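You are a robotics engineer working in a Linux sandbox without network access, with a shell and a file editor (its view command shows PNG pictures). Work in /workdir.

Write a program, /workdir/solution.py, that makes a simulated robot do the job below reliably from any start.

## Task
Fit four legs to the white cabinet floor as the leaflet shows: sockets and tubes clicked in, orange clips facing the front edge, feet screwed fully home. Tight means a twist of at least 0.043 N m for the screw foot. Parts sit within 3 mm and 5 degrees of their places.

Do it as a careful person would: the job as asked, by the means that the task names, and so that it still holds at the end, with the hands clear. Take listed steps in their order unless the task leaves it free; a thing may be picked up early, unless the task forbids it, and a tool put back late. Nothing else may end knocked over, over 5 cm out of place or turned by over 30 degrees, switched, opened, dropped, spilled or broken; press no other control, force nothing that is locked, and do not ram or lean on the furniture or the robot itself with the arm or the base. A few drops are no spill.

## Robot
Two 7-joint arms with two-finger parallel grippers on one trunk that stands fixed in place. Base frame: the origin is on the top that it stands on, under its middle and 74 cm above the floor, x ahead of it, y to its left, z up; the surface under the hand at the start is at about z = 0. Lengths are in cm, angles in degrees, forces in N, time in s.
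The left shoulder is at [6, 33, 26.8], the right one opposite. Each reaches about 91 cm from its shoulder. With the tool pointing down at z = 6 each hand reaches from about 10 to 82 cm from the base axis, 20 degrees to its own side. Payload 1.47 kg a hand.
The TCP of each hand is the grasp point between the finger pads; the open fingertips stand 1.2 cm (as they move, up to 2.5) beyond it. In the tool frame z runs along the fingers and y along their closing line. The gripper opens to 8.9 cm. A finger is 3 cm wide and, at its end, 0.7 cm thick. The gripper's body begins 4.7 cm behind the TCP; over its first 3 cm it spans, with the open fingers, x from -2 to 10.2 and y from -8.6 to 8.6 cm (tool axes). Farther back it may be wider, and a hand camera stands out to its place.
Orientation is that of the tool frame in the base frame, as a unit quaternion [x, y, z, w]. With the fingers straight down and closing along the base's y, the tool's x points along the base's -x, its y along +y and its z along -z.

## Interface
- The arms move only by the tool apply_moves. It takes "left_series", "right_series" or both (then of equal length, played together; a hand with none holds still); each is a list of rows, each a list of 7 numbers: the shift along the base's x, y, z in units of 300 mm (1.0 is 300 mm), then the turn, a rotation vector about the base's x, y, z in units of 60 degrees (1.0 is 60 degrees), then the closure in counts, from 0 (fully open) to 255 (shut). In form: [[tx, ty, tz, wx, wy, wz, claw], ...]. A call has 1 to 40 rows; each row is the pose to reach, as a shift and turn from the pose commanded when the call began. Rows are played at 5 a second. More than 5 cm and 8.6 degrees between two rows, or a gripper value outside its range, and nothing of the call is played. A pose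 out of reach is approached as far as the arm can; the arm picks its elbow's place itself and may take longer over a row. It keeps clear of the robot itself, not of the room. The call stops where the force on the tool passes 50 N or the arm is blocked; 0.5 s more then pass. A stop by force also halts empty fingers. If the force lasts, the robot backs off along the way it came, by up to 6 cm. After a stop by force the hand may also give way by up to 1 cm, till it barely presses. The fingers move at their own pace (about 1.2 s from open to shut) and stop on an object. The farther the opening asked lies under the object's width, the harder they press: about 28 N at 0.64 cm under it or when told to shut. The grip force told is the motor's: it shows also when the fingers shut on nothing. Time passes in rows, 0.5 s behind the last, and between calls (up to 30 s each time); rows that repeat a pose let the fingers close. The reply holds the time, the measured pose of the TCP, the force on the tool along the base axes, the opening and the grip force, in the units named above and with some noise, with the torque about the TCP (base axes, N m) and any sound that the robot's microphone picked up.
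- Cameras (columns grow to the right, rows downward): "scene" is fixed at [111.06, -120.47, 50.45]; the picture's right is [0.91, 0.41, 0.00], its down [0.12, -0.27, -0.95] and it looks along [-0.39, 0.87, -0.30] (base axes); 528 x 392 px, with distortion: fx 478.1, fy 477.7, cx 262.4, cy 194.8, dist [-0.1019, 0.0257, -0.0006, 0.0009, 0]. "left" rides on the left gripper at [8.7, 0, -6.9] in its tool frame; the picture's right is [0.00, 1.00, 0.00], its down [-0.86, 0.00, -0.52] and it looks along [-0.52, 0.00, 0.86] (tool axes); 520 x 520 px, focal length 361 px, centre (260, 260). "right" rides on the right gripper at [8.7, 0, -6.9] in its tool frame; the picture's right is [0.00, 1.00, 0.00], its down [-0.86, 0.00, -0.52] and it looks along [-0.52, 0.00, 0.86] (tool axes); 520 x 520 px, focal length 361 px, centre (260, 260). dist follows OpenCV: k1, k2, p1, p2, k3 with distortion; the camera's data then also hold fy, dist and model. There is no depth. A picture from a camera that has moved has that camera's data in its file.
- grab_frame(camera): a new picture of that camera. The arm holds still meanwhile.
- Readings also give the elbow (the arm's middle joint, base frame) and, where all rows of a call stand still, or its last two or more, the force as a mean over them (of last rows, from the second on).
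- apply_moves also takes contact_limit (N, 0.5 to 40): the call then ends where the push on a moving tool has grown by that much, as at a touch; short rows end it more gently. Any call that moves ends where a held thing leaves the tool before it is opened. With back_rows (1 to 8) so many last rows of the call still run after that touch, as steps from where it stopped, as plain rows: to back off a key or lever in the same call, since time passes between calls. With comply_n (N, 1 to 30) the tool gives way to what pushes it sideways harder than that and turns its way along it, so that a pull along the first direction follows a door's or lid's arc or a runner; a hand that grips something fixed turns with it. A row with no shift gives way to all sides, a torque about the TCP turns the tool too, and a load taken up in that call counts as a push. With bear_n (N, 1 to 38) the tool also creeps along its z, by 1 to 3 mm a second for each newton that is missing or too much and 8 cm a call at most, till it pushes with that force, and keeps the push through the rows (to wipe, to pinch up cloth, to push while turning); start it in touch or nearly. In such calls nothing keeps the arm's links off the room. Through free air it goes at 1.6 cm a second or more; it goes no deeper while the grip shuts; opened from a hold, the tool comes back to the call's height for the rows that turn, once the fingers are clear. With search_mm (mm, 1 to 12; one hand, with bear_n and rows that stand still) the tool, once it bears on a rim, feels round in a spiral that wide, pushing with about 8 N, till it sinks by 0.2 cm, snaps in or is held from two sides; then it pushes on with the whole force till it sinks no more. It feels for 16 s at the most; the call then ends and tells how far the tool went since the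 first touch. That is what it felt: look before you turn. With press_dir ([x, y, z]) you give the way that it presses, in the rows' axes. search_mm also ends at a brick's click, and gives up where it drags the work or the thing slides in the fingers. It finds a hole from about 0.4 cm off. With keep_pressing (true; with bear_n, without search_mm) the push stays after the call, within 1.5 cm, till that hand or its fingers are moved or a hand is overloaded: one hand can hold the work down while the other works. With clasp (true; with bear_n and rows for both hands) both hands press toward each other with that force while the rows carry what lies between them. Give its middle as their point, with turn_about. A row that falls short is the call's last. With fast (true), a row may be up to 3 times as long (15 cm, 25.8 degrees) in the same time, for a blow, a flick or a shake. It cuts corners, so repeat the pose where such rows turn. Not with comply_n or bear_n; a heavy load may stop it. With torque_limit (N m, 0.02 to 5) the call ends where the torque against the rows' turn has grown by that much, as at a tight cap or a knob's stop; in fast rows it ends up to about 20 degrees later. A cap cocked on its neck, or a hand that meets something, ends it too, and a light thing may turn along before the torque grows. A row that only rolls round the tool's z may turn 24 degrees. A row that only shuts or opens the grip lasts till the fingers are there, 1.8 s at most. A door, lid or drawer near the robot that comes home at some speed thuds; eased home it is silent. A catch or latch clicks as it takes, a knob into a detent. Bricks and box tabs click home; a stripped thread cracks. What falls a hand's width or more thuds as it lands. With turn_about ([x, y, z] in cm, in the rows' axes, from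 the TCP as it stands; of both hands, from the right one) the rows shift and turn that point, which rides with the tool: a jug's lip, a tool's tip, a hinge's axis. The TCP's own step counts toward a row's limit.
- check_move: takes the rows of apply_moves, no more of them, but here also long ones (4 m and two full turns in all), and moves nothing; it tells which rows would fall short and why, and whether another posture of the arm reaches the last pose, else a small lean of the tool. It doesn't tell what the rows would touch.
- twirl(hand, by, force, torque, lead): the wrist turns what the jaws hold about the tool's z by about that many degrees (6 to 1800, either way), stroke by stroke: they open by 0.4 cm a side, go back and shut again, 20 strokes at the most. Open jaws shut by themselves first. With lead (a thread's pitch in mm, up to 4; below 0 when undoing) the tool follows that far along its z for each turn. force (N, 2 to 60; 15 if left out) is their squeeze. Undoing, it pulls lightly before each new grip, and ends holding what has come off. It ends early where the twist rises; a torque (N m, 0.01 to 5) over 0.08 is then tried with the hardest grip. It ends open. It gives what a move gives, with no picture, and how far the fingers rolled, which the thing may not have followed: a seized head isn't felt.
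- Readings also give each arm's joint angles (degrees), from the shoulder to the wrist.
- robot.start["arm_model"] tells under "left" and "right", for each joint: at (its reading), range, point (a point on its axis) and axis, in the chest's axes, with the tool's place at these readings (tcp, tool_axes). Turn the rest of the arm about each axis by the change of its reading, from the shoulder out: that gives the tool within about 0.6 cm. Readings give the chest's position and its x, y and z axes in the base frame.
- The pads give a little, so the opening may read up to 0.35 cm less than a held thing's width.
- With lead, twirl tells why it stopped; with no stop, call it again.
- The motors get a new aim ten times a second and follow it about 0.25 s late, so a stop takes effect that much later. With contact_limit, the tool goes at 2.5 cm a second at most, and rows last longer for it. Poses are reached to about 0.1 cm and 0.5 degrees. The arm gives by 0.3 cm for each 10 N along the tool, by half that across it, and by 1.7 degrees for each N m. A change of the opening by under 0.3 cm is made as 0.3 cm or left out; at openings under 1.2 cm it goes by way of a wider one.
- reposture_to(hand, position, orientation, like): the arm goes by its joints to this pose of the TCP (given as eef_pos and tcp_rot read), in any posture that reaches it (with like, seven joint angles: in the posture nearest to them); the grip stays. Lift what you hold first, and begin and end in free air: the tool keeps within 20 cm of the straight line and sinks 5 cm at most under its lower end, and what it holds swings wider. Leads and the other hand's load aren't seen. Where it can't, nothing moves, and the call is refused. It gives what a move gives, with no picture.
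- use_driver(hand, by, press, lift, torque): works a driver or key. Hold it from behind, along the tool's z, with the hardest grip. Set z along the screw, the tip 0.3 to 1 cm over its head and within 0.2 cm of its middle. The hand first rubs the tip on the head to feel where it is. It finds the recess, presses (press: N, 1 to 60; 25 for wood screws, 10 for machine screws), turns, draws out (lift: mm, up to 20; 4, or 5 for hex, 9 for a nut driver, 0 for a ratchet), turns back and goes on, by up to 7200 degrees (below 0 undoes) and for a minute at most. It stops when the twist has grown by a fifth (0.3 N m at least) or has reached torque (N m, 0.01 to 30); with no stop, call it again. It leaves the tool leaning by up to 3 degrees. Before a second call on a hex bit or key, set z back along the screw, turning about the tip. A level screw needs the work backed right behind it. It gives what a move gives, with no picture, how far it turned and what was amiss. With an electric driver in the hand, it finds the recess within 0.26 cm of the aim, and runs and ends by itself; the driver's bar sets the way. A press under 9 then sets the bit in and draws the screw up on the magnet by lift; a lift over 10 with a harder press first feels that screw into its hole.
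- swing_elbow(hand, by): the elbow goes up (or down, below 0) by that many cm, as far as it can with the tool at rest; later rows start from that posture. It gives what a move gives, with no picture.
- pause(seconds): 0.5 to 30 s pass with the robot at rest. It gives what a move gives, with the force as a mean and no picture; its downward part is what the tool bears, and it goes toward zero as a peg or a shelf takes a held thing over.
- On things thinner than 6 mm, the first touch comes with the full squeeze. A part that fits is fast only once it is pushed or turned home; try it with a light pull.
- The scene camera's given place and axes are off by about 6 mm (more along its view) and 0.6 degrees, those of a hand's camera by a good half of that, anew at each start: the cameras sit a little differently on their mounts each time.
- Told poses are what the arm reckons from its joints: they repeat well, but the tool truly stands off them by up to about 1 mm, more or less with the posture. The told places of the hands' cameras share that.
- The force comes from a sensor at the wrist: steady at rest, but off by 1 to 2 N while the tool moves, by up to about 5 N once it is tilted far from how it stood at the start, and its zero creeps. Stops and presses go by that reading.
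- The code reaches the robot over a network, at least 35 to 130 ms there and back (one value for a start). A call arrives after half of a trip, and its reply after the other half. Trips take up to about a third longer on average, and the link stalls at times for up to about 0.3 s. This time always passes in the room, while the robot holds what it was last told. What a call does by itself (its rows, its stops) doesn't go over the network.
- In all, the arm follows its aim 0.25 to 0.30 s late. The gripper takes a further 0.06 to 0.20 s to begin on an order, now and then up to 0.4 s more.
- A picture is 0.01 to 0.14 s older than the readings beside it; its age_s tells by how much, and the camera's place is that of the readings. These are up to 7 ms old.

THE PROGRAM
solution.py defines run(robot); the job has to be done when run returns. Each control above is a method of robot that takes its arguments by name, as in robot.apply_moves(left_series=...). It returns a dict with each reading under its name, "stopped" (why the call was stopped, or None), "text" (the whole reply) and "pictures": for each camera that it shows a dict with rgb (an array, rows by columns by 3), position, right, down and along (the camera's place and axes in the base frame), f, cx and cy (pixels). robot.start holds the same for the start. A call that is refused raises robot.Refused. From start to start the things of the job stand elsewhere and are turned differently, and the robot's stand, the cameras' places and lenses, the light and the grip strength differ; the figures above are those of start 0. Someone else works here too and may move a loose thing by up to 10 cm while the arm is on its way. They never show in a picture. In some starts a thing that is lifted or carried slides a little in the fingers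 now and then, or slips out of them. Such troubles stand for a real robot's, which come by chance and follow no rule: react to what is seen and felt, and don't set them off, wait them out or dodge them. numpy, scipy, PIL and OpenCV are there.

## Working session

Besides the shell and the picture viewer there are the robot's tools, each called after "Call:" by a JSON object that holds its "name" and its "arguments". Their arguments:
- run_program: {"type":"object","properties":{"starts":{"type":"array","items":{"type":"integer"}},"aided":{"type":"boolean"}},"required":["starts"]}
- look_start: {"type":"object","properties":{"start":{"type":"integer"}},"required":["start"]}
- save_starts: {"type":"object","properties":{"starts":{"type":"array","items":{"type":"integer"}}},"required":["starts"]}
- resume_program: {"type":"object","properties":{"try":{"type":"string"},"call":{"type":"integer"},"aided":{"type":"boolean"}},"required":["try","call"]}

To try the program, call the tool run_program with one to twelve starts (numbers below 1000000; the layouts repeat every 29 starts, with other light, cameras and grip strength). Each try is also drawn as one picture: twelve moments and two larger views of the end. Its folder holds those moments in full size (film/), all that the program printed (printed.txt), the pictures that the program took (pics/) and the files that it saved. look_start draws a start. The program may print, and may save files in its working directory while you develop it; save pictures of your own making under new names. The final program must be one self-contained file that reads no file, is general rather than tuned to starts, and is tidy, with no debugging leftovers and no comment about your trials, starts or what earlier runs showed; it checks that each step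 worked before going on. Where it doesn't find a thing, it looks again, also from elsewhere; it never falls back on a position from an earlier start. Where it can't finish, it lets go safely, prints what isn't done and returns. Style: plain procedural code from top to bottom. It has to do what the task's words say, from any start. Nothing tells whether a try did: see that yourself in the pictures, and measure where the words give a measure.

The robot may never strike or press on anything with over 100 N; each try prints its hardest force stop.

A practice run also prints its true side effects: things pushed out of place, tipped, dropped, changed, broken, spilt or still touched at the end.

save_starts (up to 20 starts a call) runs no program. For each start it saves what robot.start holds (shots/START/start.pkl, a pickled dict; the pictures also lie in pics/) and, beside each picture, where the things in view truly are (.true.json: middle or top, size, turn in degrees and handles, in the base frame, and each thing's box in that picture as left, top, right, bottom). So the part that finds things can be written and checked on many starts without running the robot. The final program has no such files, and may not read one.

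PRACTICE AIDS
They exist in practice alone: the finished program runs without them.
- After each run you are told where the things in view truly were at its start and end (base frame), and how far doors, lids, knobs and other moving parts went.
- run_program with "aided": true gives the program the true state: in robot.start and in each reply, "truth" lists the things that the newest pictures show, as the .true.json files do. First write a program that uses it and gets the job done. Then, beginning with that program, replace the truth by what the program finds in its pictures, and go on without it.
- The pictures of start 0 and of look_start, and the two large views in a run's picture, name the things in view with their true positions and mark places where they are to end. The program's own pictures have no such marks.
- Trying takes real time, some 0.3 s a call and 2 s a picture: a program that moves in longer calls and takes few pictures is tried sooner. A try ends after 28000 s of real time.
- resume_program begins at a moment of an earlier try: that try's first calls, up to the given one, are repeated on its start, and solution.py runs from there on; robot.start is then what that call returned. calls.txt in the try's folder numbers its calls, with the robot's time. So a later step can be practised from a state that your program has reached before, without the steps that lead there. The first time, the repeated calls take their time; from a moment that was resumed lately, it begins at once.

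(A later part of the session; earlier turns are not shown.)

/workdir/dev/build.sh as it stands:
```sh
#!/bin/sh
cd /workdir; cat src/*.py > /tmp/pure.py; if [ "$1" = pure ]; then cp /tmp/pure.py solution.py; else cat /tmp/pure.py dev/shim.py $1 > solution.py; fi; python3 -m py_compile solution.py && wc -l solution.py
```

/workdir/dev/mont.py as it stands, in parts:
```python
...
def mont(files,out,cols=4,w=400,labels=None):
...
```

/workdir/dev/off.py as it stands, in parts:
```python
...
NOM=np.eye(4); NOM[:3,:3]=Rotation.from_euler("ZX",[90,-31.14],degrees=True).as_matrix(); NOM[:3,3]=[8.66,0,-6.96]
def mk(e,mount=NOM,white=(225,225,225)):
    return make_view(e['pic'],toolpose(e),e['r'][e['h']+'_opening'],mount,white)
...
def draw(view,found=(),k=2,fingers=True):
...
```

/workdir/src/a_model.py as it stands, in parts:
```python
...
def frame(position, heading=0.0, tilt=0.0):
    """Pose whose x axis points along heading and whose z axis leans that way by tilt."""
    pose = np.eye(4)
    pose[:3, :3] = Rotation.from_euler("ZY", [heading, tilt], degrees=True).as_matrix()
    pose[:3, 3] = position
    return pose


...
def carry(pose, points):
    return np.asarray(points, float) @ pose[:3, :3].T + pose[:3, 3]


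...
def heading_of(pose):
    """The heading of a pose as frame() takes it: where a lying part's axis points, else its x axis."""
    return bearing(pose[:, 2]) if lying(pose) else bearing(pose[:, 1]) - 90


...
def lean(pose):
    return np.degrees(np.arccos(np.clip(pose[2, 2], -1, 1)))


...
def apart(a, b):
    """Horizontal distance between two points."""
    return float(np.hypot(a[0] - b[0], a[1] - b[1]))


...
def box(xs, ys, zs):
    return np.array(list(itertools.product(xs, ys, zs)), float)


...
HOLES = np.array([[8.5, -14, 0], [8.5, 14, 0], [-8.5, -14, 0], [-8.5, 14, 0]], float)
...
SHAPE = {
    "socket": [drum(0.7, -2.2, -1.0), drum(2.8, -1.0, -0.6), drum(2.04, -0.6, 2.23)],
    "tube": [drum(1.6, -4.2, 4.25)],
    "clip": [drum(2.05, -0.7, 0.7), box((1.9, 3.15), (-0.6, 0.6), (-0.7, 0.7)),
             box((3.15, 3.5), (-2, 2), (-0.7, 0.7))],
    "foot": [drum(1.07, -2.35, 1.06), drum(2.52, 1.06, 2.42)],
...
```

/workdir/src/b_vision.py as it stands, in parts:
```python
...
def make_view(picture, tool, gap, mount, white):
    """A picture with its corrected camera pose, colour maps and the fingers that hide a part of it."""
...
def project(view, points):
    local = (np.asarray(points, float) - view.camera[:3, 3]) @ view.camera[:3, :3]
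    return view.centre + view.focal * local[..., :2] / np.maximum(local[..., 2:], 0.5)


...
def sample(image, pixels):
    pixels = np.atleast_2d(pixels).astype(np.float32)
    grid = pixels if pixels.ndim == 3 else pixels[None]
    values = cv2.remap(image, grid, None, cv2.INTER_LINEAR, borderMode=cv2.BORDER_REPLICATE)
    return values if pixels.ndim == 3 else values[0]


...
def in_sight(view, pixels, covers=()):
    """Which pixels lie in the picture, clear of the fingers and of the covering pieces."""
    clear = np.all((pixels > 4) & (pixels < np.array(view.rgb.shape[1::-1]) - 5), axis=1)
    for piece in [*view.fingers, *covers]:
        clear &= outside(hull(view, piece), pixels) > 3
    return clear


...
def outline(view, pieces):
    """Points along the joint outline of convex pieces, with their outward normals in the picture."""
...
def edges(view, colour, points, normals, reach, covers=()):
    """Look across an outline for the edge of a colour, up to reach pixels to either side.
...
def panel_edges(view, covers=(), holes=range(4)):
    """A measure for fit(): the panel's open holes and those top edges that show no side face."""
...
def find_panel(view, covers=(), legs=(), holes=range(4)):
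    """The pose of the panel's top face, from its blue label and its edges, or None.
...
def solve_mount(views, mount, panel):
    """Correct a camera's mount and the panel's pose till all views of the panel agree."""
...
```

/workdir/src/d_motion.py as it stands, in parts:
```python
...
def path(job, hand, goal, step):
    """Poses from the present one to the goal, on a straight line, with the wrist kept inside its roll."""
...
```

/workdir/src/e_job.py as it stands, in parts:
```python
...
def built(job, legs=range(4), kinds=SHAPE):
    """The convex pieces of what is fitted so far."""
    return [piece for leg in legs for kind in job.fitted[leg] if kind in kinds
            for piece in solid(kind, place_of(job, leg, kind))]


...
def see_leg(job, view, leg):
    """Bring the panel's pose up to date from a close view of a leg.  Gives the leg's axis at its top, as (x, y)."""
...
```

```bash
cd /workdir && sed -n 560,720p runs/032_start100/calls.txt | awk '{printf "%s:%s:%s  ",$1,$2,substr($4,1,5)}'; echo; ls runs/032_start100/pics | grep png | tail -22; cat dev/mont.py; ls runs/032_start100/film
```

```text
560:885.8:pause  561:886.9:pause  562:888.0:pause  563:889.0:pause  564:893.8:apply  565:894.6:apply  566:895.4:apply  567:896.2:apply  568:897.0:apply  569:897.8:apply  570:899.0:apply  571:900.5:apply  572:902.4:apply  573:903.5:pause  574:904.6:pause  575:905.6:pause  576:906.7:pause  577:907.8:pause  578:908.8:pause  579:910.0:apply  580:910.8:apply  581:911.6:apply  582:912.4:apply  583:913.2:apply  584:914.0:apply  585:914.7:apply  586:915.5:apply  587:916.3:apply  588:917.1:apply  589:917.9:apply  590:918.7:apply  591:919.5:apply  592:920.7:apply  593:921.9:apply  594:925.4:apply  595:926.5:apply  596:926.5:grab_  597:927.6:apply  598:929.9:apply  599:929.9:grab_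  600:932.1:apply  601:933.3:apply  602:933.3:grab_  603:934.5:apply  604:934.5:grab_  605:936.6:apply  606:938.5:apply  607:940.1:apply  608:941.8:apply  609:942.6:apply  610:942.7:grab_  611:944.6:apply  612:945.8:apply  613:946.9:pause  614:950.3:apply  615:951.9:apply  616:953.7:apply  617:955.8:apply  618:959.4:apply  619:960.8:apply  620:963.6:apply  621:965.5:apply  622:970.8:apply  623:972.0:apply  624:974.8:apply  625:976.7:apply  626:979.8:apply  627:981.0:apply  628:982.8:apply  629:984.7:apply  630:985.8:pause  631:986.8:pause  632:987.9:pause  633:989.0:pause  634:990.0:pause  635:991.1:pause  636:1002.3:apply  637:1003.5:apply  638:1005.5:apply  639:1007.6:apply  640:1008.6:pause  641:1009.7:pause  642:1010.8:pause  643:1011.8:pause  644:1012.9:pause  645:1013.9:pause  646:1026.7:apply  647:1027.9:apply  648:1029.9:apply  649:1031.8:apply  650:1032.9:pause  651:1034.0:pause  652:1035.0:pause  653:1036.1:pause  654:1037.2:pause  655:1038.2:pause  656:1039.9:apply  657:1040.7:apply  658:1041.5:apply  659:1042.3:apply  660:1043.1:apply  661:1043.9:apply  662:1044.7:apply  663:1045.5:apply  664:1046.2:apply  665:1047.0:apply  666:1047.8:apply  667:1048.6:apply  668:1049.4:apply  669:1050.2:apply  670:1051.0:apply  671:1051.8:apply  672:1052.6:apply  673:1053.4:apply  674:1054.2:apply  675:1055.0:apply  676:1055.8:apply  677:1057.2:apply  678:1058.3:apply  679:1060.3:apply  680:1061.3:pause  681:1062.4:pause  682:1063.5:pause  683:1064.5:pause  684:1065.6:pause  685:1066.7:pause  686:1073.3:apply  687:1074.1:apply  688:1074.9:apply  689:1075.7:apply  690:1076.5:apply  691:1077.4:apply  692:1078.2:apply  693:1079.0:apply  694:1079.8:apply  695:1081.0:apply  696:1082.1:apply  697:1084.3:apply  698:1085.1:apply  699:1085.2:grab_  700:1086.3:apply  701:1087.9:apply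  702:1088.8:apply  703:1088.9:grab_  704:1090.3:apply  705:1093.5:apply  706:1095.6:repos  707:1099.6:apply  708:1101.4:apply  709:1101.5:grab_  710:1102.8:apply  711:1106.0:apply  712:1106.8:repos  713:1110.4:apply  714:1110.4:grab_  715:1112.7:apply  716:1113.7:apply  717:1113.8:grab_  718:1115.2:apply  719:1118.4:apply  720:1119.5:repos  
338_left.png
387_left.png
391_left.png
394_left.png
396_left.png
402_left.png
448_left.png
454_right.png
457_right.png
459_right.png
465_right.png
607_right.png
651_right.png
654_right.png
657_right.png
660_right.png
666_right.png
757_right.png
761_right.png
768_left.png
773_left.png
776_left.png
import sys,cv2,numpy as np
def mont(files,out,cols=4,w=400,labels=None):
    ims=[]
    for i,f in enumerate(files):
        im=cv2.imread(f) if isinstance(f,str) else f
        h=int(im.shape[0]*w/im.shape[1]); im=cv2.resize(im,(w,h),interpolation=cv2.INTER_AREA if w<im.shape[1] else cv2.INTER_CUBIC)
        lab=labels[i] if labels else (f[-28:] if isinstance(f,str) else str(i))
        cv2.putText(im,lab,(3,12),0,0.4,(0,255,255),1); ims.append(im)
    H=max(i.shape[0] for i in ims)
    ims=[cv2.copyMakeBorder(i,0,H-i.shape[0],0,0,0) for i in ims]
    while len(ims)%cols: ims.append(np.zeros_like(ims[0]))
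    cv2.imwrite(out,np.vstack([np.hstack(ims[i:i+cols]) for i in range(0,len(ims),cols)]))
if __name__=='__main__':
    mont(sys.argv[4:],sys.argv[1],int(sys.argv[2]),int(sys.argv[3]))
00_0s.png
01_34s.png
02_86s.png
03_125s.png
04_176s.png
05_248s.png
06_387s.png
07_545s.png
08_675s.png
09_794s.png
10_985s.png
11_1120s.png
```

View /workdir/runs/032_start100/film.png

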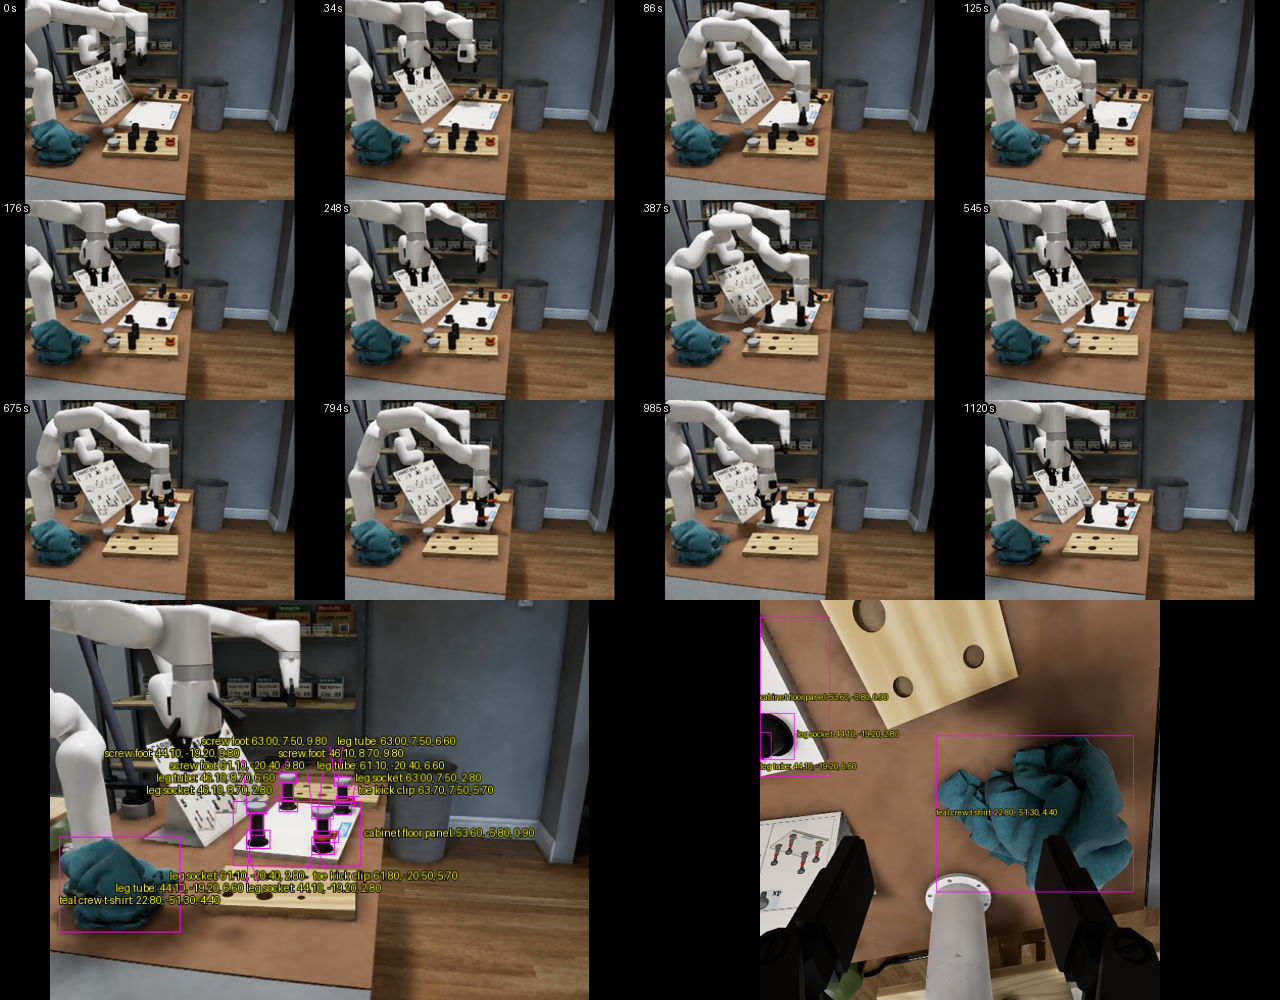

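```bash
cd /workdir && dev/build.sh && cat dev/show.sh dev/pic.py
```

```text
1555 solution.py
#!/bin/sh
# dev/show.sh run from to [width]
awk -v a=$2 -v b=$3 '$1>=a && $1<=b' /workdir/runs/$1/dbg.txt | grep -v '!! fit_part\|!! fetch\|ok search\|ok fit_part' | sed "s/'//g; s/  */ /g; s/, press_dir: \[0, 0, -1\]//; s/, comply_n: 1//" | cut -c1-${4:-200}
# python3 dev/pic.py run:call[:kind] ...   shows logged views with true poses' outlines
exec(open('/workdir/dev/off.py').read())
ims=[];lab=[]
for a in sys.argv[1:]:
    run,n,*k=a.split(':'); L=pickle.load(open(f'/workdir/runs/{run}/log.pkl','rb'))
    e=min(L,key=lambda e:abs(e['n']-int(n))); v=mk(e,e['mount'],e['white']); F=[]
    if k and k[0]=='panel': F=[panel_edges(v)(e['panel'],3)]
    elif k: 
        SURE={x:0.3 for x in SURE}
        R=find_parts(v,k[0],(),True); print(a,[(p[:3,3],round(lean(p)),round(s,2)) for p,s in R],[(p[:3,3],t) for p,t in tparts(e,k[0])])
        F=[part_edges(v,k[0])(p,3) for p,s in R]
    ims.append(draw(v,F,1)); lab.append(f"{run[4:]} {e['n']}")
mont(ims,'/workdir/pics/m1.png',min(3,len(ims)),430,lab)
```

Call:
{"name": "run_program", "arguments": {"starts": [100,105], "aided": true}}

```text
start 100: the program ran to its end; ended at 902 s after 569 calls; force stops 0; side effects: none; picture: runs/033_start100/film.png
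truly, at the start (base frame, cm): cabinet floor panel middle [54.4, -5.9, 0.9], turned 86.0 degrees; toe kick clip middle [67.9, -39.7, 2.9], turned -175.0 degrees; toe kick clip middle [70.4, 24.4, 2.9], turned -3.0 degrees; leg socket middle [60.5, -45.4, 3.2], turned 95.0 degrees; leg tube middle [53.0, -46.0, 4.7], turned 95.0 degrees; screw foot middle [45.4, -46.6, 2.9], turned 95.0 degrees; leg socket middle [62.4, 21.2, 3.2], turned 87.0 degrees; leg tube middle [54.9, 21.6, 4.7], turned 87.0 degrees; screw foot middle [47.2, 22.1, 2.9], turned 87.0 degrees; leg socket middle [59.8, -36.6, 3.2], turned 95.0 degrees; leg tube middle [52.3, -37.2, 4.7], turned 95.0 degrees; screw foot middle [39.6, -36.6, 2.5], turned 122.0 degrees; leg socket middle [62.9, 30.0, 3.2], turned 87.0 degrees; leg tube middle [55.4, 30.4, 4.7], turned 87.0 degrees; screw foot middle [47.7, 30.9, 2.9], turned 87.0 degrees; leg leaflet middle [24.1, 1.0, 13.3], turned 81.0 degrees
truly, at the end (base frame, cm): cabinet floor panel middle [53.7, -5.9, 0.9], turned 86.0 degrees; toe kick clip middle [62.0, -20.5, 5.7], turned 87.0 degrees; toe kick clip middle [63.9, 7.5, 5.7], turned 87.0 degrees; leg socket middle [61.3, -20.5, 2.8], turned 119.0 degrees; leg tube middle [61.3, -20.5, 6.6], turned 121.0 degrees; screw foot middle [61.3, -20.5, 9.8], turned 129.0 degrees; leg socket middle [46.2, 8.6, 2.8], turned 68.0 degrees; leg tube middle [46.2, 8.6, 6.6], turned 69.0 degrees; screw foot middle [46.2, 8.6, 9.8], turned 75.0 degrees; leg socket middle [44.3, -19.3, 2.8], turned 120.0 degrees; leg tube middle [44.3, -19.3, 6.6], turned 120.0 degrees; screw foot middle [44.3, -19.3, 9.8], turned 153.0 degrees; leg socket middle [63.1, 7.5, 2.8], turned 66.0 degrees; leg tube middle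 [63.1, 7.5, 6.6], turned 66.0 degrees; screw foot middle [63.1, 7.5, 9.8], turned 65.0 degrees; teal crew t-shirt middle [22.8, -51.3, 4.4], its own corners (two of the hem, then the upper outer ends) [[32.2, -50.5, 0.3], [21.8, -53.2, 0.2], [30.9, -38.4, 1.2], [29.7, -57.2, 0.1]], the middle of its top edge [11.8, -48.1, 0.4], 12% lying open
Setback: the fingers did not close on the clip.
Leg 1 (front): done.
Leg 2 (front): done.
Leg 3 (back): done.
Leg 4 (back): done.

start 105: the program ran to its end; ended at 898 s after 561 calls; force stops 0; side effects: none; picture: runs/033_start105/film.png
truly, at the start (base frame, cm): cabinet floor panel middle [52.8, -6.8, 0.9], turned 89.0 degrees; toe kick clip middle [69.2, -40.1, 2.9], turned -176.0 degrees; toe kick clip middle [69.1, 27.8, 2.9], turned 11.0 degrees; leg socket middle [61.8, -45.8, 3.2], turned 94.0 degrees; leg tube middle [54.4, -46.4, 4.7], turned 94.0 degrees; screw foot middle [46.7, -47.0, 2.9], turned 94.0 degrees; leg socket middle [62.1, 22.7, 3.2], turned 101.0 degrees; leg tube middle [54.7, 21.3, 4.7], turned 101.0 degrees; screw foot middle [47.2, 19.9, 2.9], turned 101.0 degrees; leg socket middle [61.1, -37.0, 3.2], turned 94.0 degrees; leg tube middle [53.7, -37.6, 4.7], turned 94.0 degrees; screw foot middle [39.1, -32.3, 2.5], turned 122.0 degrees; leg socket middle [60.4, 31.4, 3.2], turned 101.0 degrees; leg tube middle [53.1, 30.0, 4.7], turned 101.0 degrees; screw foot middle [45.5, 28.5, 2.9], turned 101.0 degrees; left leg board middle [57.5, -41.7, 1.1], turned 94.0 degrees
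truly, at the end (base frame, cm): cabinet floor panel middle [52.1, -6.8, 0.9], turned 88.0 degrees; toe kick clip middle [61.0, -21.0, 5.7], turned 89.0 degrees; toe kick clip middle [61.8, 6.9, 5.7], turned 89.0 degrees; leg socket middle [60.2, -21.0, 2.8], turned 118.0 degrees; leg tube middle [60.3, -21.0, 6.6], turned 121.0 degrees; screw foot middle [60.3, -21.0, 9.8], turned 127.0 degrees; leg socket middle [61.0, 7.0, 2.8], turned 84.0 degrees; leg tube middle [44.0, 7.4, 6.6], turned 150.0 degrees; screw foot middle [44.0, 7.4, 9.8], turned 89.0 degrees; leg socket middle [43.2, -20.5, 2.8], turned 115.0 degrees; leg tube middle [43.3, -20.5, 6.6], turned 116.0 degrees; screw foot middle [43.3, -20.6, 9.8], turned 137.0 degrees; leg socket middle [44.0, 7.4, 2.8], turned 69.0 degrees; leg tube middle [61.0, 7.0, 6.6], turned 79.0 degrees; screw foot middle [61.0, 7.0, 9.8], turned 158.0 degrees; teal crew t-shirt middle [22.8, -51.3, 4.4], its own corners (two of the hem, then the upper outer ends) [[32.2, -50.5, 0.3], [21.8, -53.2, 0.2], [30.9, -38.4, 1.2], [29.7, -57.2, 0.1]], the middle of its top edge [11.8, -48.1, 0.4], 12% lying open
Leg 1 (front): done.
Leg 2 (front): done.
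Leg 3 (back): done.
Leg 4 (back): done.
```

```bash
cd /workdir && python3 dev/mont.py pics/m1.png 3 430 runs/032_start100/pics/{465,607,651}_right.png runs/032_start100/pics/{757,761}_right.png runs/032_start100/film/09_794s.png; cat dev/ex9.py; grep -n "load\|torque_limit" runs/033_start100/dbg.txt | sed "s/'//g; s/  */ /g" | cut -c1-230
```

```text
import itertools
SH={'left':np.array([6,33.]),'right':np.array([6,-33.])}
PARK={'left':[40,42,28],'right':[40,-44,28]}
LOG=[]
def mid(h,p):
    d=np.array(p[:2])-SH[h]; return np.degrees(np.arctan2(d[1],d[0]))+(180 if h=='left' else -180)
def near(a,b,per): return b+(a-b+per/2)%per-per/2
def yaw(h):
    p,R=pose(h); a=np.degrees(np.arctan2(-R[0,1],R[1,1])); q=S['r'][h+'_joint angles'][6]
    return near(a,mid(h,p)+(q if h=='left' else -q),360)
def see(h,tag):
    r=S['robot'].grab_frame(camera=h); T=r['truth']; T=T['things'] if isinstance(T,dict) else T
    LOG.append(dict(tag=tag,h=h,pic=dict(r['pictures'][h]),truth=T,r={k:v for k,v in S['r'].items() if k.startswith(h)}))
    for t in T:
        if 'panel' in t['name']: S['P']=t
HO=[(-14,-8.5),(14,-8.5),(-14,8.5),(14,8.5)]
def hole(i):
    P=S['P']; return np.array(P['centre'][:2])+Rz(P['yaw'])[:2,:2]@HO[i]
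def run(robot):
    init(robot)
    try:
      for h in SH: go(h,list(pose(h)[0][:2])+[30]); go(h,PARK[h],mid(h,PARK[h]))
      for h in SH:
        f=180 if h=='left' else -180
        for p in ([[50,26,36],[50,-6,36]] if h=='left' else [[50,-42,36],[50,-14,36]]):
            go(h,p,f,20); see(h,'survey')
        H=min((hole(i) for i in range(4)),key=lambda q:np.linalg.norm(q-SH[h]))
        c=np.array(S['P']['centre'][:2]); H=H+(c-H)*0.3
        for z,tw in ((24,-110),(24,0),(24,110),(11,110),(11,0),(11,-110)):
            go(h,list(H)+[z],mid(h,H)+tw); see(h,'calib')
        go(h,list(H)+[28],mid(h,H)); go(h,PARK[h],mid(h,PARK[h]))
    finally:
      pickle.dump(LOG,open('log.pkl','wb'))
163: 323 517.6 . l 13 {bear_n: 3, torque_limit: 0.05} [63.08, 7.38, 12.77] F [-0.5, 0.2, 2.3] M [0.02, 0.01, 0.02] o 5.04 q7 -118.0 []
164: 327 527.5 . l 13 {bear_n: 3, torque_limit: 0.05} [63.08, 7.4, 12.47] F [0.5, -0.4, 1.7] M [0.06, -0.03, 0.01] o 5.07 q7 -116.4 []
165: 331 536.6 . l 13 {bear_n: 3, torque_limit: 0.05} [63.04, 7.41, 12.14] F [-0.3, 0.0, 2.0] M [0.06, 0.03, 0.0] o 5.07 q7 -115.1 []
166: 335 545.8 . l 13 {bear_n: 3, torque_limit: 0.05} [63.1, 7.37, 11.8] F [-0.3, 0.3, 2.5] M [0.05, -0.02, 0.0] o 5.07 q7 -114.0 []
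167: 345 562.4 . l 39 {bear_n: 3, torque_limit: 0.03} [63.08, 7.39, 11.63] F [0.9, 0.0, 1.0] M [0.03, -0.02, 0.0] o 5.07 q7 42.0 stopped in row 21 (left hand): the torque grew by the amount asked; the commanded pose is now the mea
168: 359 579.4 load [0.02 0.02 0.03 0.03 0.04 0.05 0.06 0.05 0.06 0.06 0.06 0.07 0.06 0.09] idle 0.010
183: 387 613.7 . l 13 {bear_n: 3, torque_limit: 0.05} [46.09, 8.53, 12.88] F [-0.5, 0.2, 2.4] M [0.01, 0.01, 0.02] o 5.13 q7 -120.8 []
184: 391 623.2 . l 13 {bear_n: 3, torque_limit: 0.05} [46.12, 8.53, 12.53] F [-0.3, -0.2, 2.4] M [0.1, 0.03, 0.01] o 5.07 q7 -119.8 []
185: 395 632.5 . l 13 {bear_n: 3, torque_limit: 0.05} [46.04, 8.53, 12.19] F [-0.4, 0.1, 2.9] M [0.03, 0.0, 0.02] o 5.04 q7 -119.2 []
186: 399 643.2 . l 13 {bear_n: 3, torque_limit: 0.05} [46.1, 8.53, 11.83] F [-0.7, 0.1, 2.8] M [0.06, 0.01, 0.03] o 5.01 q7 -118.9 []
187: 409 659.1 . l 39 {bear_n: 3, torque_limit: 0.03} [46.1, 8.52, 11.71] F [0.1, 0.0, 0.8] M [0.02, 0.0, 0.0] o 5.04 q7 44.6 stopped in row 22 (left hand): the torque grew by the amount asked; the commanded pose is now the measur
188: 419 674.7 load [0.03 0.04 0.05 0.05 0.06 0.06 0.06 0.07 0.07 0.08] idle 0.012
203: 449 714.1 . r 13 {bear_n: 3, torque_limit: 0.05} [61.24, -20.47, 12.89] F [-0.2, -0.1, 2.4] M [0.01, 0.06, 0.0] o 5.04 q7 105.8 []
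204: 453 723.6 . r 13 {bear_n: 3, torque_limit: 0.05} [61.23, -20.44, 12.57] F [0.0, 0.1, 2.2] M [0.01, 0.12, 0.01] o 5.07 q7 107.5 []
205: 457 734.0 . r 13 {bear_n: 3, torque_limit: 0.05} [61.25, -20.43, 12.23] F [0.7, 0.6, 0.9] M [-0.01, 0.08, -0.01] o 5.13 q7 110.1 []
206: 461 743.0 . r 13 {bear_n: 3, torque_limit: 0.05} [61.23, -20.39, 11.96] F [1.2, 1.6, 0.8] M [0.11, 0.09, 0.0] o 5.13 q7 111.3 []
207: 471 758.7 . r 39 {bear_n: 3, torque_limit: 0.03} [61.23, -20.46, 11.83] F [0.3, 0.1, 1.0] M [0.03, 0.04, -0.01] o 5.07 q7 -44.6 stopped in row 20 (right hand): the torque grew by the amount asked; the commanded pose is now th
208: 483 774.8 load [0.03 0.03 0.05 0.05 0.06 0.05 0.06 0.06 0.07 0.07 0.07 0.08] idle 0.000
223: 513 811.0 . r 13 {bear_n: 3, torque_limit: 0.05} [44.25, -19.34, 13.08] F [0.2, 0.4, 0.3] M [0.01, 0.0, 0.02] o 5.07 q7 121.7 []
224: 517 820.4 . r 13 {bear_n: 3, torque_limit: 0.05} [44.31, -19.37, 12.82] F [0.0, 1.3, 0.4] M [0.03, -0.01, 0.01] o 5.04 q7 121.4 []
225: 521 830.3 . r 13 {bear_n: 3, torque_limit: 0.05} [44.3, -19.36, 12.52] F [-0.3, 1.0, 3.3] M [-0.05, -0.21, 0.02] o 5.04 q7 121.5 []
226: 525 840.2 . r 13 {bear_n: 3, torque_limit: 0.05} [44.3, -19.36, 12.2] F [-0.7, 1.5, 3.1] M [0.0, 0.08, 0.0] o 5.07 q7 121.9 []
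227: 535 857.2 . r 39 {bear_n: 3, torque_limit: 0.03} [44.28, -19.35, 12.06] F [0.1, -0.1, 0.8] M [0.04, 0.05, -0.01] o 5.13 q7 -54.4 stopped in row 18 (right hand): the torque grew by the amount asked; the commanded pose is now t
228: 551 876.4 load [0. 0.01 0. 0.01 0.03 0.03 0.02 0.04 0.04 0.05 0.05 0.05 0.06 0.07 0.07 0.08] idle -0.002
```

View /workdir/pics/m1.png

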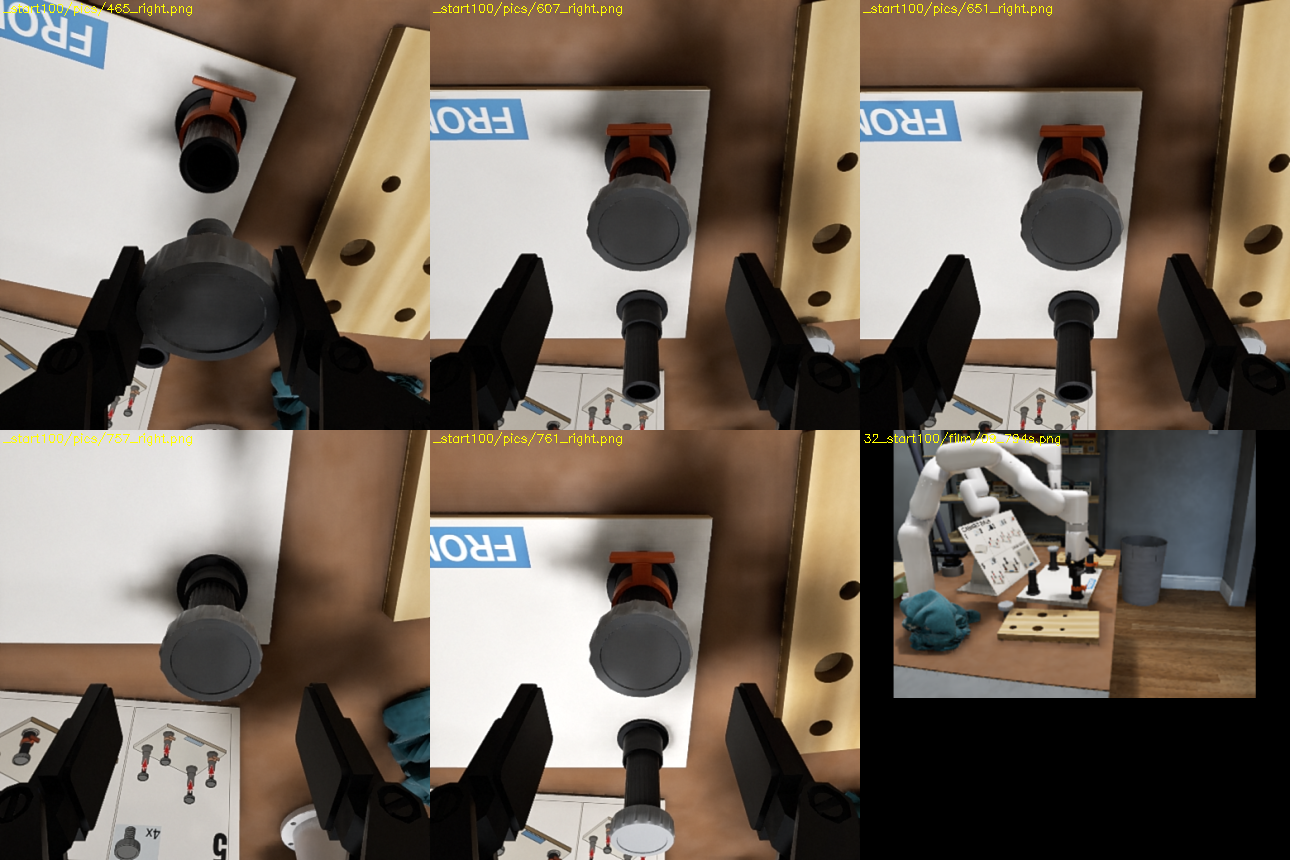

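```bash
cd /workdir && awk '{printf "%s:%s ",$1,substr($4,1,5)}' runs/032_start105/calls.txt | tr ' ' '\n' | grep -v apply | grep -v pause | tr '\n' ' '; echo; ls runs/032_start105/pics | grep png | tr '\n' ' '; cat runs/032_start105/pics/$(ls runs/032_start105/pics | grep json | tail -1); cat dev/off.py
```

```text
3:repos 7:repos 9:repos 11:grab_ 13:grab_ 15:grab_ 17:grab_ 19:grab_ 21:grab_ 23:grab_ 26:repos 28:grab_ 30:grab_ 32:grab_ 34:grab_ 36:grab_ 38:grab_ 40:grab_ 42:grab_ 45:grab_ 47:grab_ 53:grab_ 67:grab_ 70:grab_ 72:grab_ 78:grab_ 90:repos 92:grab_ 95:grab_ 97:grab_ 103:grab_ 118:grab_ 121:grab_ 123:grab_ 129:grab_ 141:grab_ 144:grab_ 146:grab_ 152:grab_ 167:grab_ 170:grab_ 172:grab_ 178:grab_ 182:grab_ 194:repos 196:grab_ 199:grab_ 201:grab_ 207:grab_ 218:grab_ 221:grab_ 223:grab_ 229:grab_ 243:grab_ 246:grab_ 248:grab_ 254:grab_ 263:grab_ 266:repos 268:grab_ 271:grab_ 273:grab_ 279:grab_ 286:grab_ 289:grab_ 292:grab_ 294:grab_ 300:grab_ 304:grab_ 349:grab_ 352:repos 354:grab_ 357:grab_ 377:grab_ 380:grab_ 383:grab_ 385:grab_ 391:grab_ 436:grab_ 439:repos 441:grab_ 444:grab_ 446:grab_ 452:grab_ 498:grab_ 501:grab_ 504:grab_ 506:grab_ 512:grab_ 560:grab_ 564:grab_ 567:repos 570:grab_ 573:repos 575:grab_ 578:grab_ 581:repos 
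000_left.png 000_right.png 000_scene.png 016_left.png 018_left.png 021_left.png 023_left.png 026_left.png 028_left.png 031_left.png 037_right.png 039_right.png 042_right.png 044_right.png 047_right.png 050_right.png 052_right.png 055_right.png 058_right.png 060_right.png 068_right.png 086_right.png 089_right.png 091_right.png 099_right.png 116_left.png 119_left.png 121_left.png 128_left.png 146_left.png 149_left.png 151_left.png 158_left.png 172_left.png 175_left.png 177_left.png 184_left.png 200_left.png 204_left.png 206_left.png 212_left.png 217_left.png 232_right.png 236_right.png 238_right.png 244_right.png 256_right.png 259_right.png 261_right.png 268_right.png 283_right.png 286_right.png 288_right.png 295_right.png 305_right.png 310_left.png 313_left.png 315_left.png 322_left.png 329_left.png 332_left.png 336_left.png 338_left.png 344_left.png 348_left.png 396_left.png 401_left.png 404_left.png 425_left.png 428_left.png 432_left.png 434_left.png 440_left.png 487_left.png 492_right.png 495_right.png 497_right.png 504_right.png 552_right.png 555_right.png 558_right.png 560_right.png 566_right.png 616_right.png 620_right.png 626_left.png 631_left.png 635_left.png {"position": [69.54, 6.7, 24.41], "right": [-0.0264, -0.9997, -0.0027], "down": [-0.8568, 0.0212, 0.5152], "along": [-0.515, 0.0159, -0.857], "f": 361.1, "cx": 260.0, "cy": 260.0, "age_s": 0.038}import pickle,sys,cv2,numpy as np,glob,time
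sys.path.insert(0,'/workdir/dev')
from mont import mont
for _f in sorted(glob.glob('/workdir/src/[a-c]_*.py')): exec(compile(open(_f).read(),_f,'exec'))
np.set_printoptions(precision=2,suppress=True,linewidth=170)
def toolpose(e):
    h=e['h']; T=np.eye(4); T[:3,:3]=Rotation.from_quat(e['r'][h+'_tcp_rot']).as_matrix(); T[:3,3]=e['r'][h+'_eef_pos']; return T
NOM=np.eye(4); NOM[:3,:3]=Rotation.from_euler("ZX",[90,-31.14],degrees=True).as_matrix(); NOM[:3,3]=[8.66,0,-6.96]
def mk(e,mount=NOM,white=(225,225,225)):
    return make_view(e['pic'],toolpose(e),e['r'][e['h']+'_opening'],mount,white)
def tpanel(e):
    P=[t for t in e['truth'] if 'panel' in t['name']]
    return frame((*P[0]['centre'][:2],1.8),P[0]['yaw']-90) if P else None
def draw(view,found=(),k=2,fingers=True):
    im=cv2.resize(np.clip(view.rgb[:,:,::-1]**0.75*225,0,255).astype(np.uint8),None,fx=k,fy=k,interpolation=cv2.INTER_CUBIC)
    for pts,slope,off,dis in found:
        for q,o,d in zip(project(view,pts),off,dis):
            cv2.circle(im,tuple(np.round(((q+.5)*k-.5)*16).astype(int)),14,(0,255,0) if abs(o)<1.2 and d>.5 else (0,0,255) if d>.5 else (255,0,255),-1,cv2.LINE_AA,4)
    if fingers:
        for f in view.fingers: cv2.polylines(im,[np.round(hull(view,f)[1]*k).astype(np.int32)],True,(255,255,0),1)
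    return im

KN={'socket':'leg socket','tube':'leg tube','clip':'toe kick clip','foot':'screw foot'}
def tparts(e,kind):
    out=[]
    for t in e['truth']:
        if t['name']==KN[kind]:
            p=frame(t['centre'],t.get('yaw',0)-90,0)
            if kind=='clip': p[:3,3]-=0.75*p[:3,0]
            out.append((p,t.get('tilt',0)))
    return out
def calib(n):
    L=pickle.load(open(f'/workdir/runs/013_start{n}/log.pkl','rb')); out={}
    for h in ('left','right'):
        E=[e for e in L if e['h']==h][1:]; v=mk(E[0]); P=find_panel(v)
        w=np.percentile(sample(v.rgb,project(v,carry(P,box(np.linspace(-12,9,8),np.linspace(-17,17,12),(0,))))),75,axis=0)*225
        out[h]=(solve_mount([mk(e,NOM,w) for e in E],NOM,P)[0],w)
    return out
def crop(view,found,ctr,half=70,k=4):
    im=draw(view,found,k); q=(project(view,ctr)*k).astype(int); h=half*k
    im=cv2.copyMakeBorder(im,2*h,2*h,2*h,2*h,0); return im[q[1]+h:q[1]+3*h,q[0]+h:q[0]+3*h].copy()
```

```bash
cd /workdir && cat > dev/t20.py <<'EOF'
exec(open('/workdir/dev/off.py').read())
import json,os
for _f in sorted(glob.glob('/workdir/src/[d-e]_*.py')): exec(compile(open(_f).read(),_f,'exec'))
def load(run,name):
    j=json.load(open(f'/workdir/runs/{run}/pics/{name}.json')); j['rgb']=cv2.imread(f'/workdir/runs/{run}/pics/{name}.png')[:,:,::-1]
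    told=np.eye(4); told[:3]=np.column_stack([j[k] for k in ('right','down','along','position')])
    return j,told@np.linalg.inv(NOM)
def names(run,h): return sorted(os.path.basename(f)[:-4] for f in glob.glob(f'/workdir/runs/{run}/pics/*_{h}.png'))[1:]
def cal(run,h):
    N=names(run,h)[:7]; w=np.full(3,225.)
    v=make_view(*load(run,N[0]),8.9,NOM,w); P=find_panel(v)
    face=project(v,carry(P,box(np.linspace(-12,9,8),np.linspace(-17,17,12),(0,))))
    w=w*np.percentile(sample(v.rgb,face[in_sight(v,face)]),75,axis=0)
    m,P,s=solve_mount([make_view(*load(run,n),8.9,NOM,w) for n in N],NOM,P); return m,w,P,s
if __name__=='__main__':
    ims=[]
    for run,h,pics,P in (('032_start105','left',['396_left','404_left','626_left','635_left'],frame((52.0,-6.7,1.8),-1)),('032_start100','left',['768_left','776_left'],frame((53.6,-5.8,1.8),-4))):
        m,w,P0,s=cal(run,h); print(run,s,P0[:3,3],heading_of(P0))
        for n in pics:
            v=make_view(*load(run,n),7.15,m,w)
            job=SimpleNamespace(panel=P,held=None,fitted=[['socket','tube','clip','foot'],['socket','tube','clip','foot'],['socket','tube'],['socket','tube']],lost=False)
            f0=fit
            def fit(*a,**k):
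                r=f0(*a,**k); print('    fit',r[0][:3,3],'%.1f lean %.1f score %.2f'%(heading_of(r[0]),lean(r[0]),r[1])); return r
            try: print(n,see_leg(job,v,1))
            except Setback as e: print(n,e)
            fit=f0
            body=built(job,[1],('socket','tube')); hid=built(job,[1],('clip','foot'))
            ims.append(draw(v,[panel_edges(v,built(job),[])(job.panel,3),edges(v,'black',*outline(v,body),3,hid)],1))
    mont(ims,'/workdir/pics/m1.png',3,430)
EOF
python3 dev/t20.py
```

```text
032_start105 0.9963289687220943 [52.91 -6.91  1.8 ] -1.0124517326097475
    fit [52.15 -6.87  1.8 ] -1.2 lean 0.0 score 0.71
    fit [52.15 -6.87  1.8 ] -1.2 lean 0.0 score 0.71
    fit [60.87  6.98  1.8 ] -1.2 lean 0.0 score 0.44
    fit [52.15 -6.88  1.8 ] -1.2 lean 0.0 score 0.90
    fit [60.88  6.98  1.8 ] -1.2 lean 0.0 score 0.43
396_left the leg's place is not where it was
    fit [52.16 -6.86  1.8 ] -1.2 lean 0.0 score 0.70
    fit [52.16 -6.86  1.8 ] -1.2 lean 0.0 score 0.70
    fit [60.87  6.99  1.8 ] -1.2 lean 0.0 score 0.43
    fit [52.16 -6.87  1.8 ] -1.2 lean 0.0 score 0.89
    fit [60.87  6.99  1.8 ] -1.2 lean 0.0 score 0.43
404_left the leg's place is not where it was
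    fit [52.17 -6.87  1.8 ] -1.2 lean 0.0 score 0.63
    fit [52.17 -6.87  1.8 ] -1.2 lean 0.0 score 0.63
    fit [60.89  6.98  1.8 ] -1.2 lean 0.0 score 0.42
    fit [52.16 -6.88  1.8 ] -1.2 lean 0.0 score 0.79
    fit [60.89  6.98  1.8 ] -1.2 lean 0.0 score 0.42
626_left the leg's place is not where it was
    fit [52.15 -6.84  1.8 ] -1.2 lean 0.0 score 0.71
    fit [52.15 -6.84  1.8 ] -1.2 lean 0.0 score 0.71
    fit [60.84  7.02  1.8 ] -1.2 lean 0.0 score 0.46
    fit [52.15 -6.85  1.8 ] -1.3 lean 0.0 score 0.90
    fit [60.83  7.02  1.8 ] -1.3 lean 0.0 score 0.46
635_left the leg's place is not where it was
032_start100 0.9957008126353551 [54.32 -6.11  1.8 ] -3.447952923040674
    fit [53.48 -6.1   1.8 ] -3.8 lean 0.0 score 0.88
    fit [53.48 -6.1   1.8 ] -3.8 lean 0.0 score 0.88
    fit [62.9   7.31  1.8 ] -3.8 lean 0.0 score 0.71
    fit [53.47 -6.1   1.8 ] -3.8 lean 0.0 score 0.95
    fit [62.9   7.31  1.8 ] -3.8 lean 0.0 score 0.71
768_left [62.9   7.31]
    fit [53.52 -6.09  1.8 ] -3.8 lean 0.0 score 0.92
    fit [53.52 -6.09  1.8 ] -3.8 lean 0.0 score 0.92
    fit [62.94  7.33  1.8 ] -3.8 lean 0.0 score 0.70
    fit [53.52 -6.09  1.8 ] -3.8 lean 0.0 score 1.00
    fit [62.94  7.33  1.8 ] -3.8 lean 0.0 score 0.70
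776_left [62.94  7.33]
```

View /workdir/pics/m1.png

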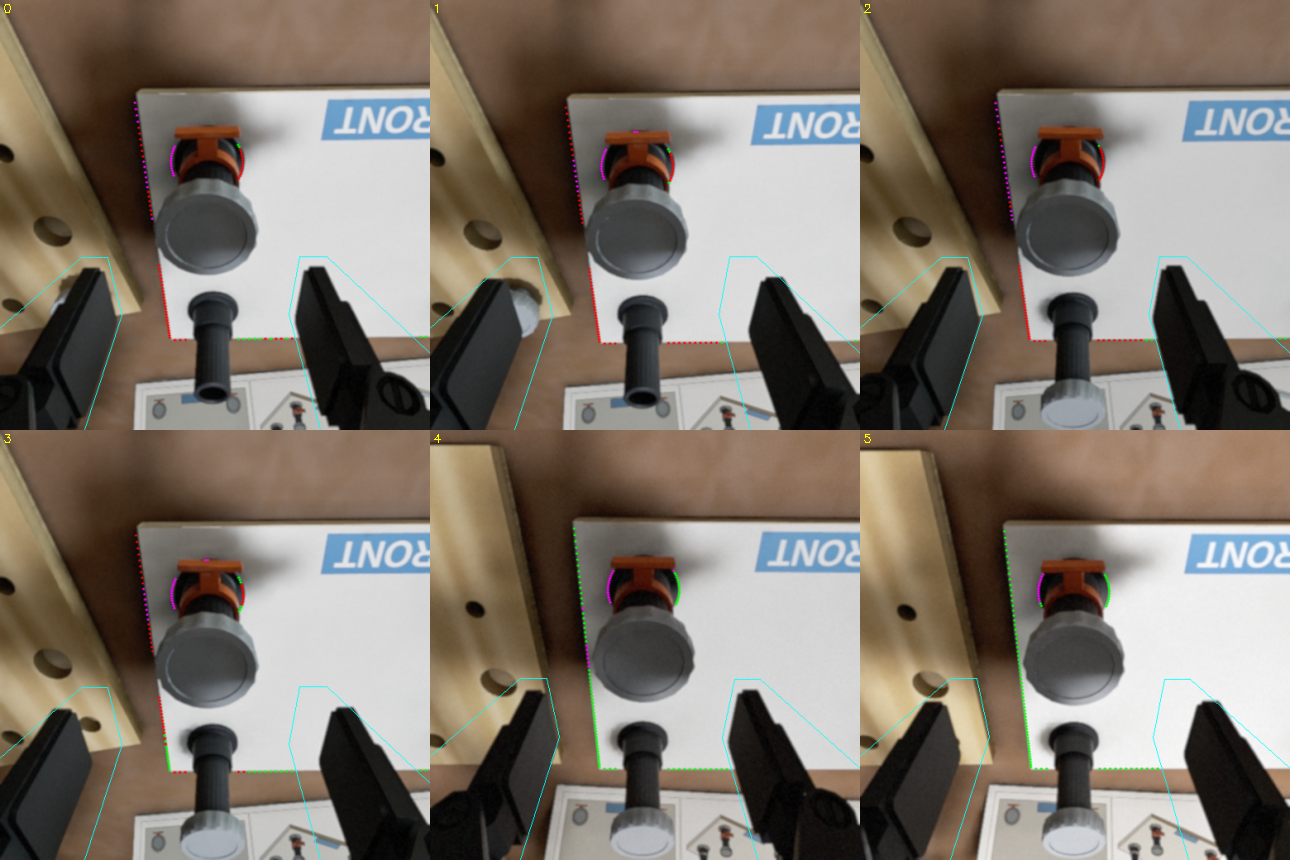

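```bash
cd /workdir && cat > dev/t21.py <<'EOF'
exec(open('/workdir/dev/off.py').read())
for _f in sorted(glob.glob('/workdir/src/[d-e]_*.py')): exec(compile(open(_f).read(),_f,'exec'))
import collections
S=collections.defaultdict(list)
f0=fit; R=[]
def fit(*a,**k):
    r=f0(*a,**k); R.append(r); return r
for d in sorted(sum((glob.glob(f'/workdir/runs/{r}_start*/log.pkl') for r in sys.argv[1:]),[])):
    for e in pickle.load(open(d,'rb')):
        if 'view_leg' not in e['tag'] or e['mount'] is None: continue
        v=mk(e,e['mount'],e['white']); leg=int(np.argmin([apart(h,v.tool[:,3]) for h in carry(e['panel'],HOLES)]))
        job=SimpleNamespace(panel=e['panel'],held=None,fitted=e['fitted'],lost=False); R.clear()
        try: see_leg(job,v,leg)
        except Setback: pass
        sc=max([R[0][1],R[1][1]]+([R[3][1]] if len(R)>3 else []))
        S[tuple(k for k in e['fitted'][leg] if k in SHAPE)].append((round(R[-1][1],2),round(sc,2),d.split('/')[3],e['n']))
for k,v in S.items():
    print(k,len(v),'base',sorted(x[0] for x in v)[:10],'rim',sorted(x[1] for x in v)[:8])
EOF
time python3 dev/t21.py 024 025 030 031 033; for k in 'foot' 'clip' 'socket' 'tube'; do echo $k seated $(cat runs/0{24,25,30,31,33}_*/dbg.txt | grep "seated $k" | sed 's/.*score //' | awk '{print $1}' | sort -n | awk '$1>0.3' | head -24 | tr '\n' ' '); echo $k held $(cat runs/0{24,25,33}_*/dbg.txt | grep "held $k" | sed 's/.*score //' | awk '{print $1}' | sort -n | head -16 | tr '\n' ' '); done; cat runs/0{24,25,30,31,33}_*/dbg.txt | grep " mount " | sed 's/.*score //' | sort -n | head -5
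```

```text
('socket', 'tube', 'clip') 76 base [0.73, 0.76, 0.76, 0.78, 0.78, 0.79, 0.79, 0.8, 0.81, 0.81] rim [0.79, 0.8, 0.86, 0.87, 0.88, 0.88, 0.89, 0.9]
('socket', 'tube', 'clip', 'foot') 89 base [0.52, 0.55, 0.57, 0.59, 0.59, 0.6, 0.61, 0.61, 0.62, 0.62] rim [0.9, 0.9, 0.91, 0.92, 0.93, 0.93, 0.93, 0.94]
('socket', 'tube', 'foot') 44 base [0.67, 0.68, 0.68, 0.72, 0.78, 0.78, 0.8, 0.8, 0.81, 0.81] rim [0.78, 0.82, 0.85, 0.85, 0.86, 0.88, 0.89, 0.89]
('socket', 'tube') 49 base [0.69, 0.75, 0.76, 0.78, 0.79, 0.79, 0.8, 0.8, 0.81, 0.81] rim [0.8, 0.82, 0.82, 0.82, 0.82, 0.83, 0.86, 0.87]
() 22 base [0.59, 0.66, 0.73, 0.73, 0.73, 0.73, 0.73, 0.73, 0.73, 0.76] rim [0.78, 0.88, 0.92, 0.96, 0.97, 0.98, 0.99, 0.99]
('socket',) 29 base [0.73, 0.73, 0.85, 0.86, 0.86, 0.87, 0.88, 0.88, 0.89, 0.9] rim [0.88, 0.91, 0.92, 0.92, 0.92, 0.93, 0.93, 0.94]
foot seated 0.57 0.63 0.64 0.67 0.71 0.72 0.72 0.72 0.73 0.73 0.74 0.74 0.74 0.74 0.75 0.76 0.77 0.77 0.77 0.77 0.78 0.78 0.78 0.78
foot held 0.48 0.55 0.64 0.66 0.66 0.67 0.67 0.67 0.68 0.69 0.70 0.70 0.71 0.72 0.72 0.74
clip seated 0.78 0.79 0.80 0.82 0.83 0.84 0.85 0.85 0.86 0.86 0.87 0.88 0.88 0.88 0.89 0.89 0.89 0.90 0.90 0.90 0.90 0.90 0.91 0.91
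clip held 0.77 0.82 0.82 0.84 0.84 0.84 0.85 0.85 0.86 0.86 0.86 0.87 0.87 0.88 0.88 0.88
socket seated 0.58 0.77 0.79 0.84 0.84 0.87 0.91 0.92 0.95 0.99
socket held 0.52 0.67 0.71 0.74 0.78 0.79 0.79 0.80 0.81 0.84 0.84 0.85 0.86 0.88 0.89 0.91
tube seated 0.62 0.62 0.62 0.66 0.67 0.68 0.68 0.70 0.72 0.74 0.77
tube held 0.57 0.66 0.67 0.67 0.68 0.69 0.70 0.72 0.74 0.77 0.78 0.78 0.79 0.80 0.81 0.81
0.95
0.97
0.98
0.99
0.99
real	0m34.126s
user	0m30.977s
sys	0m2.016s
```

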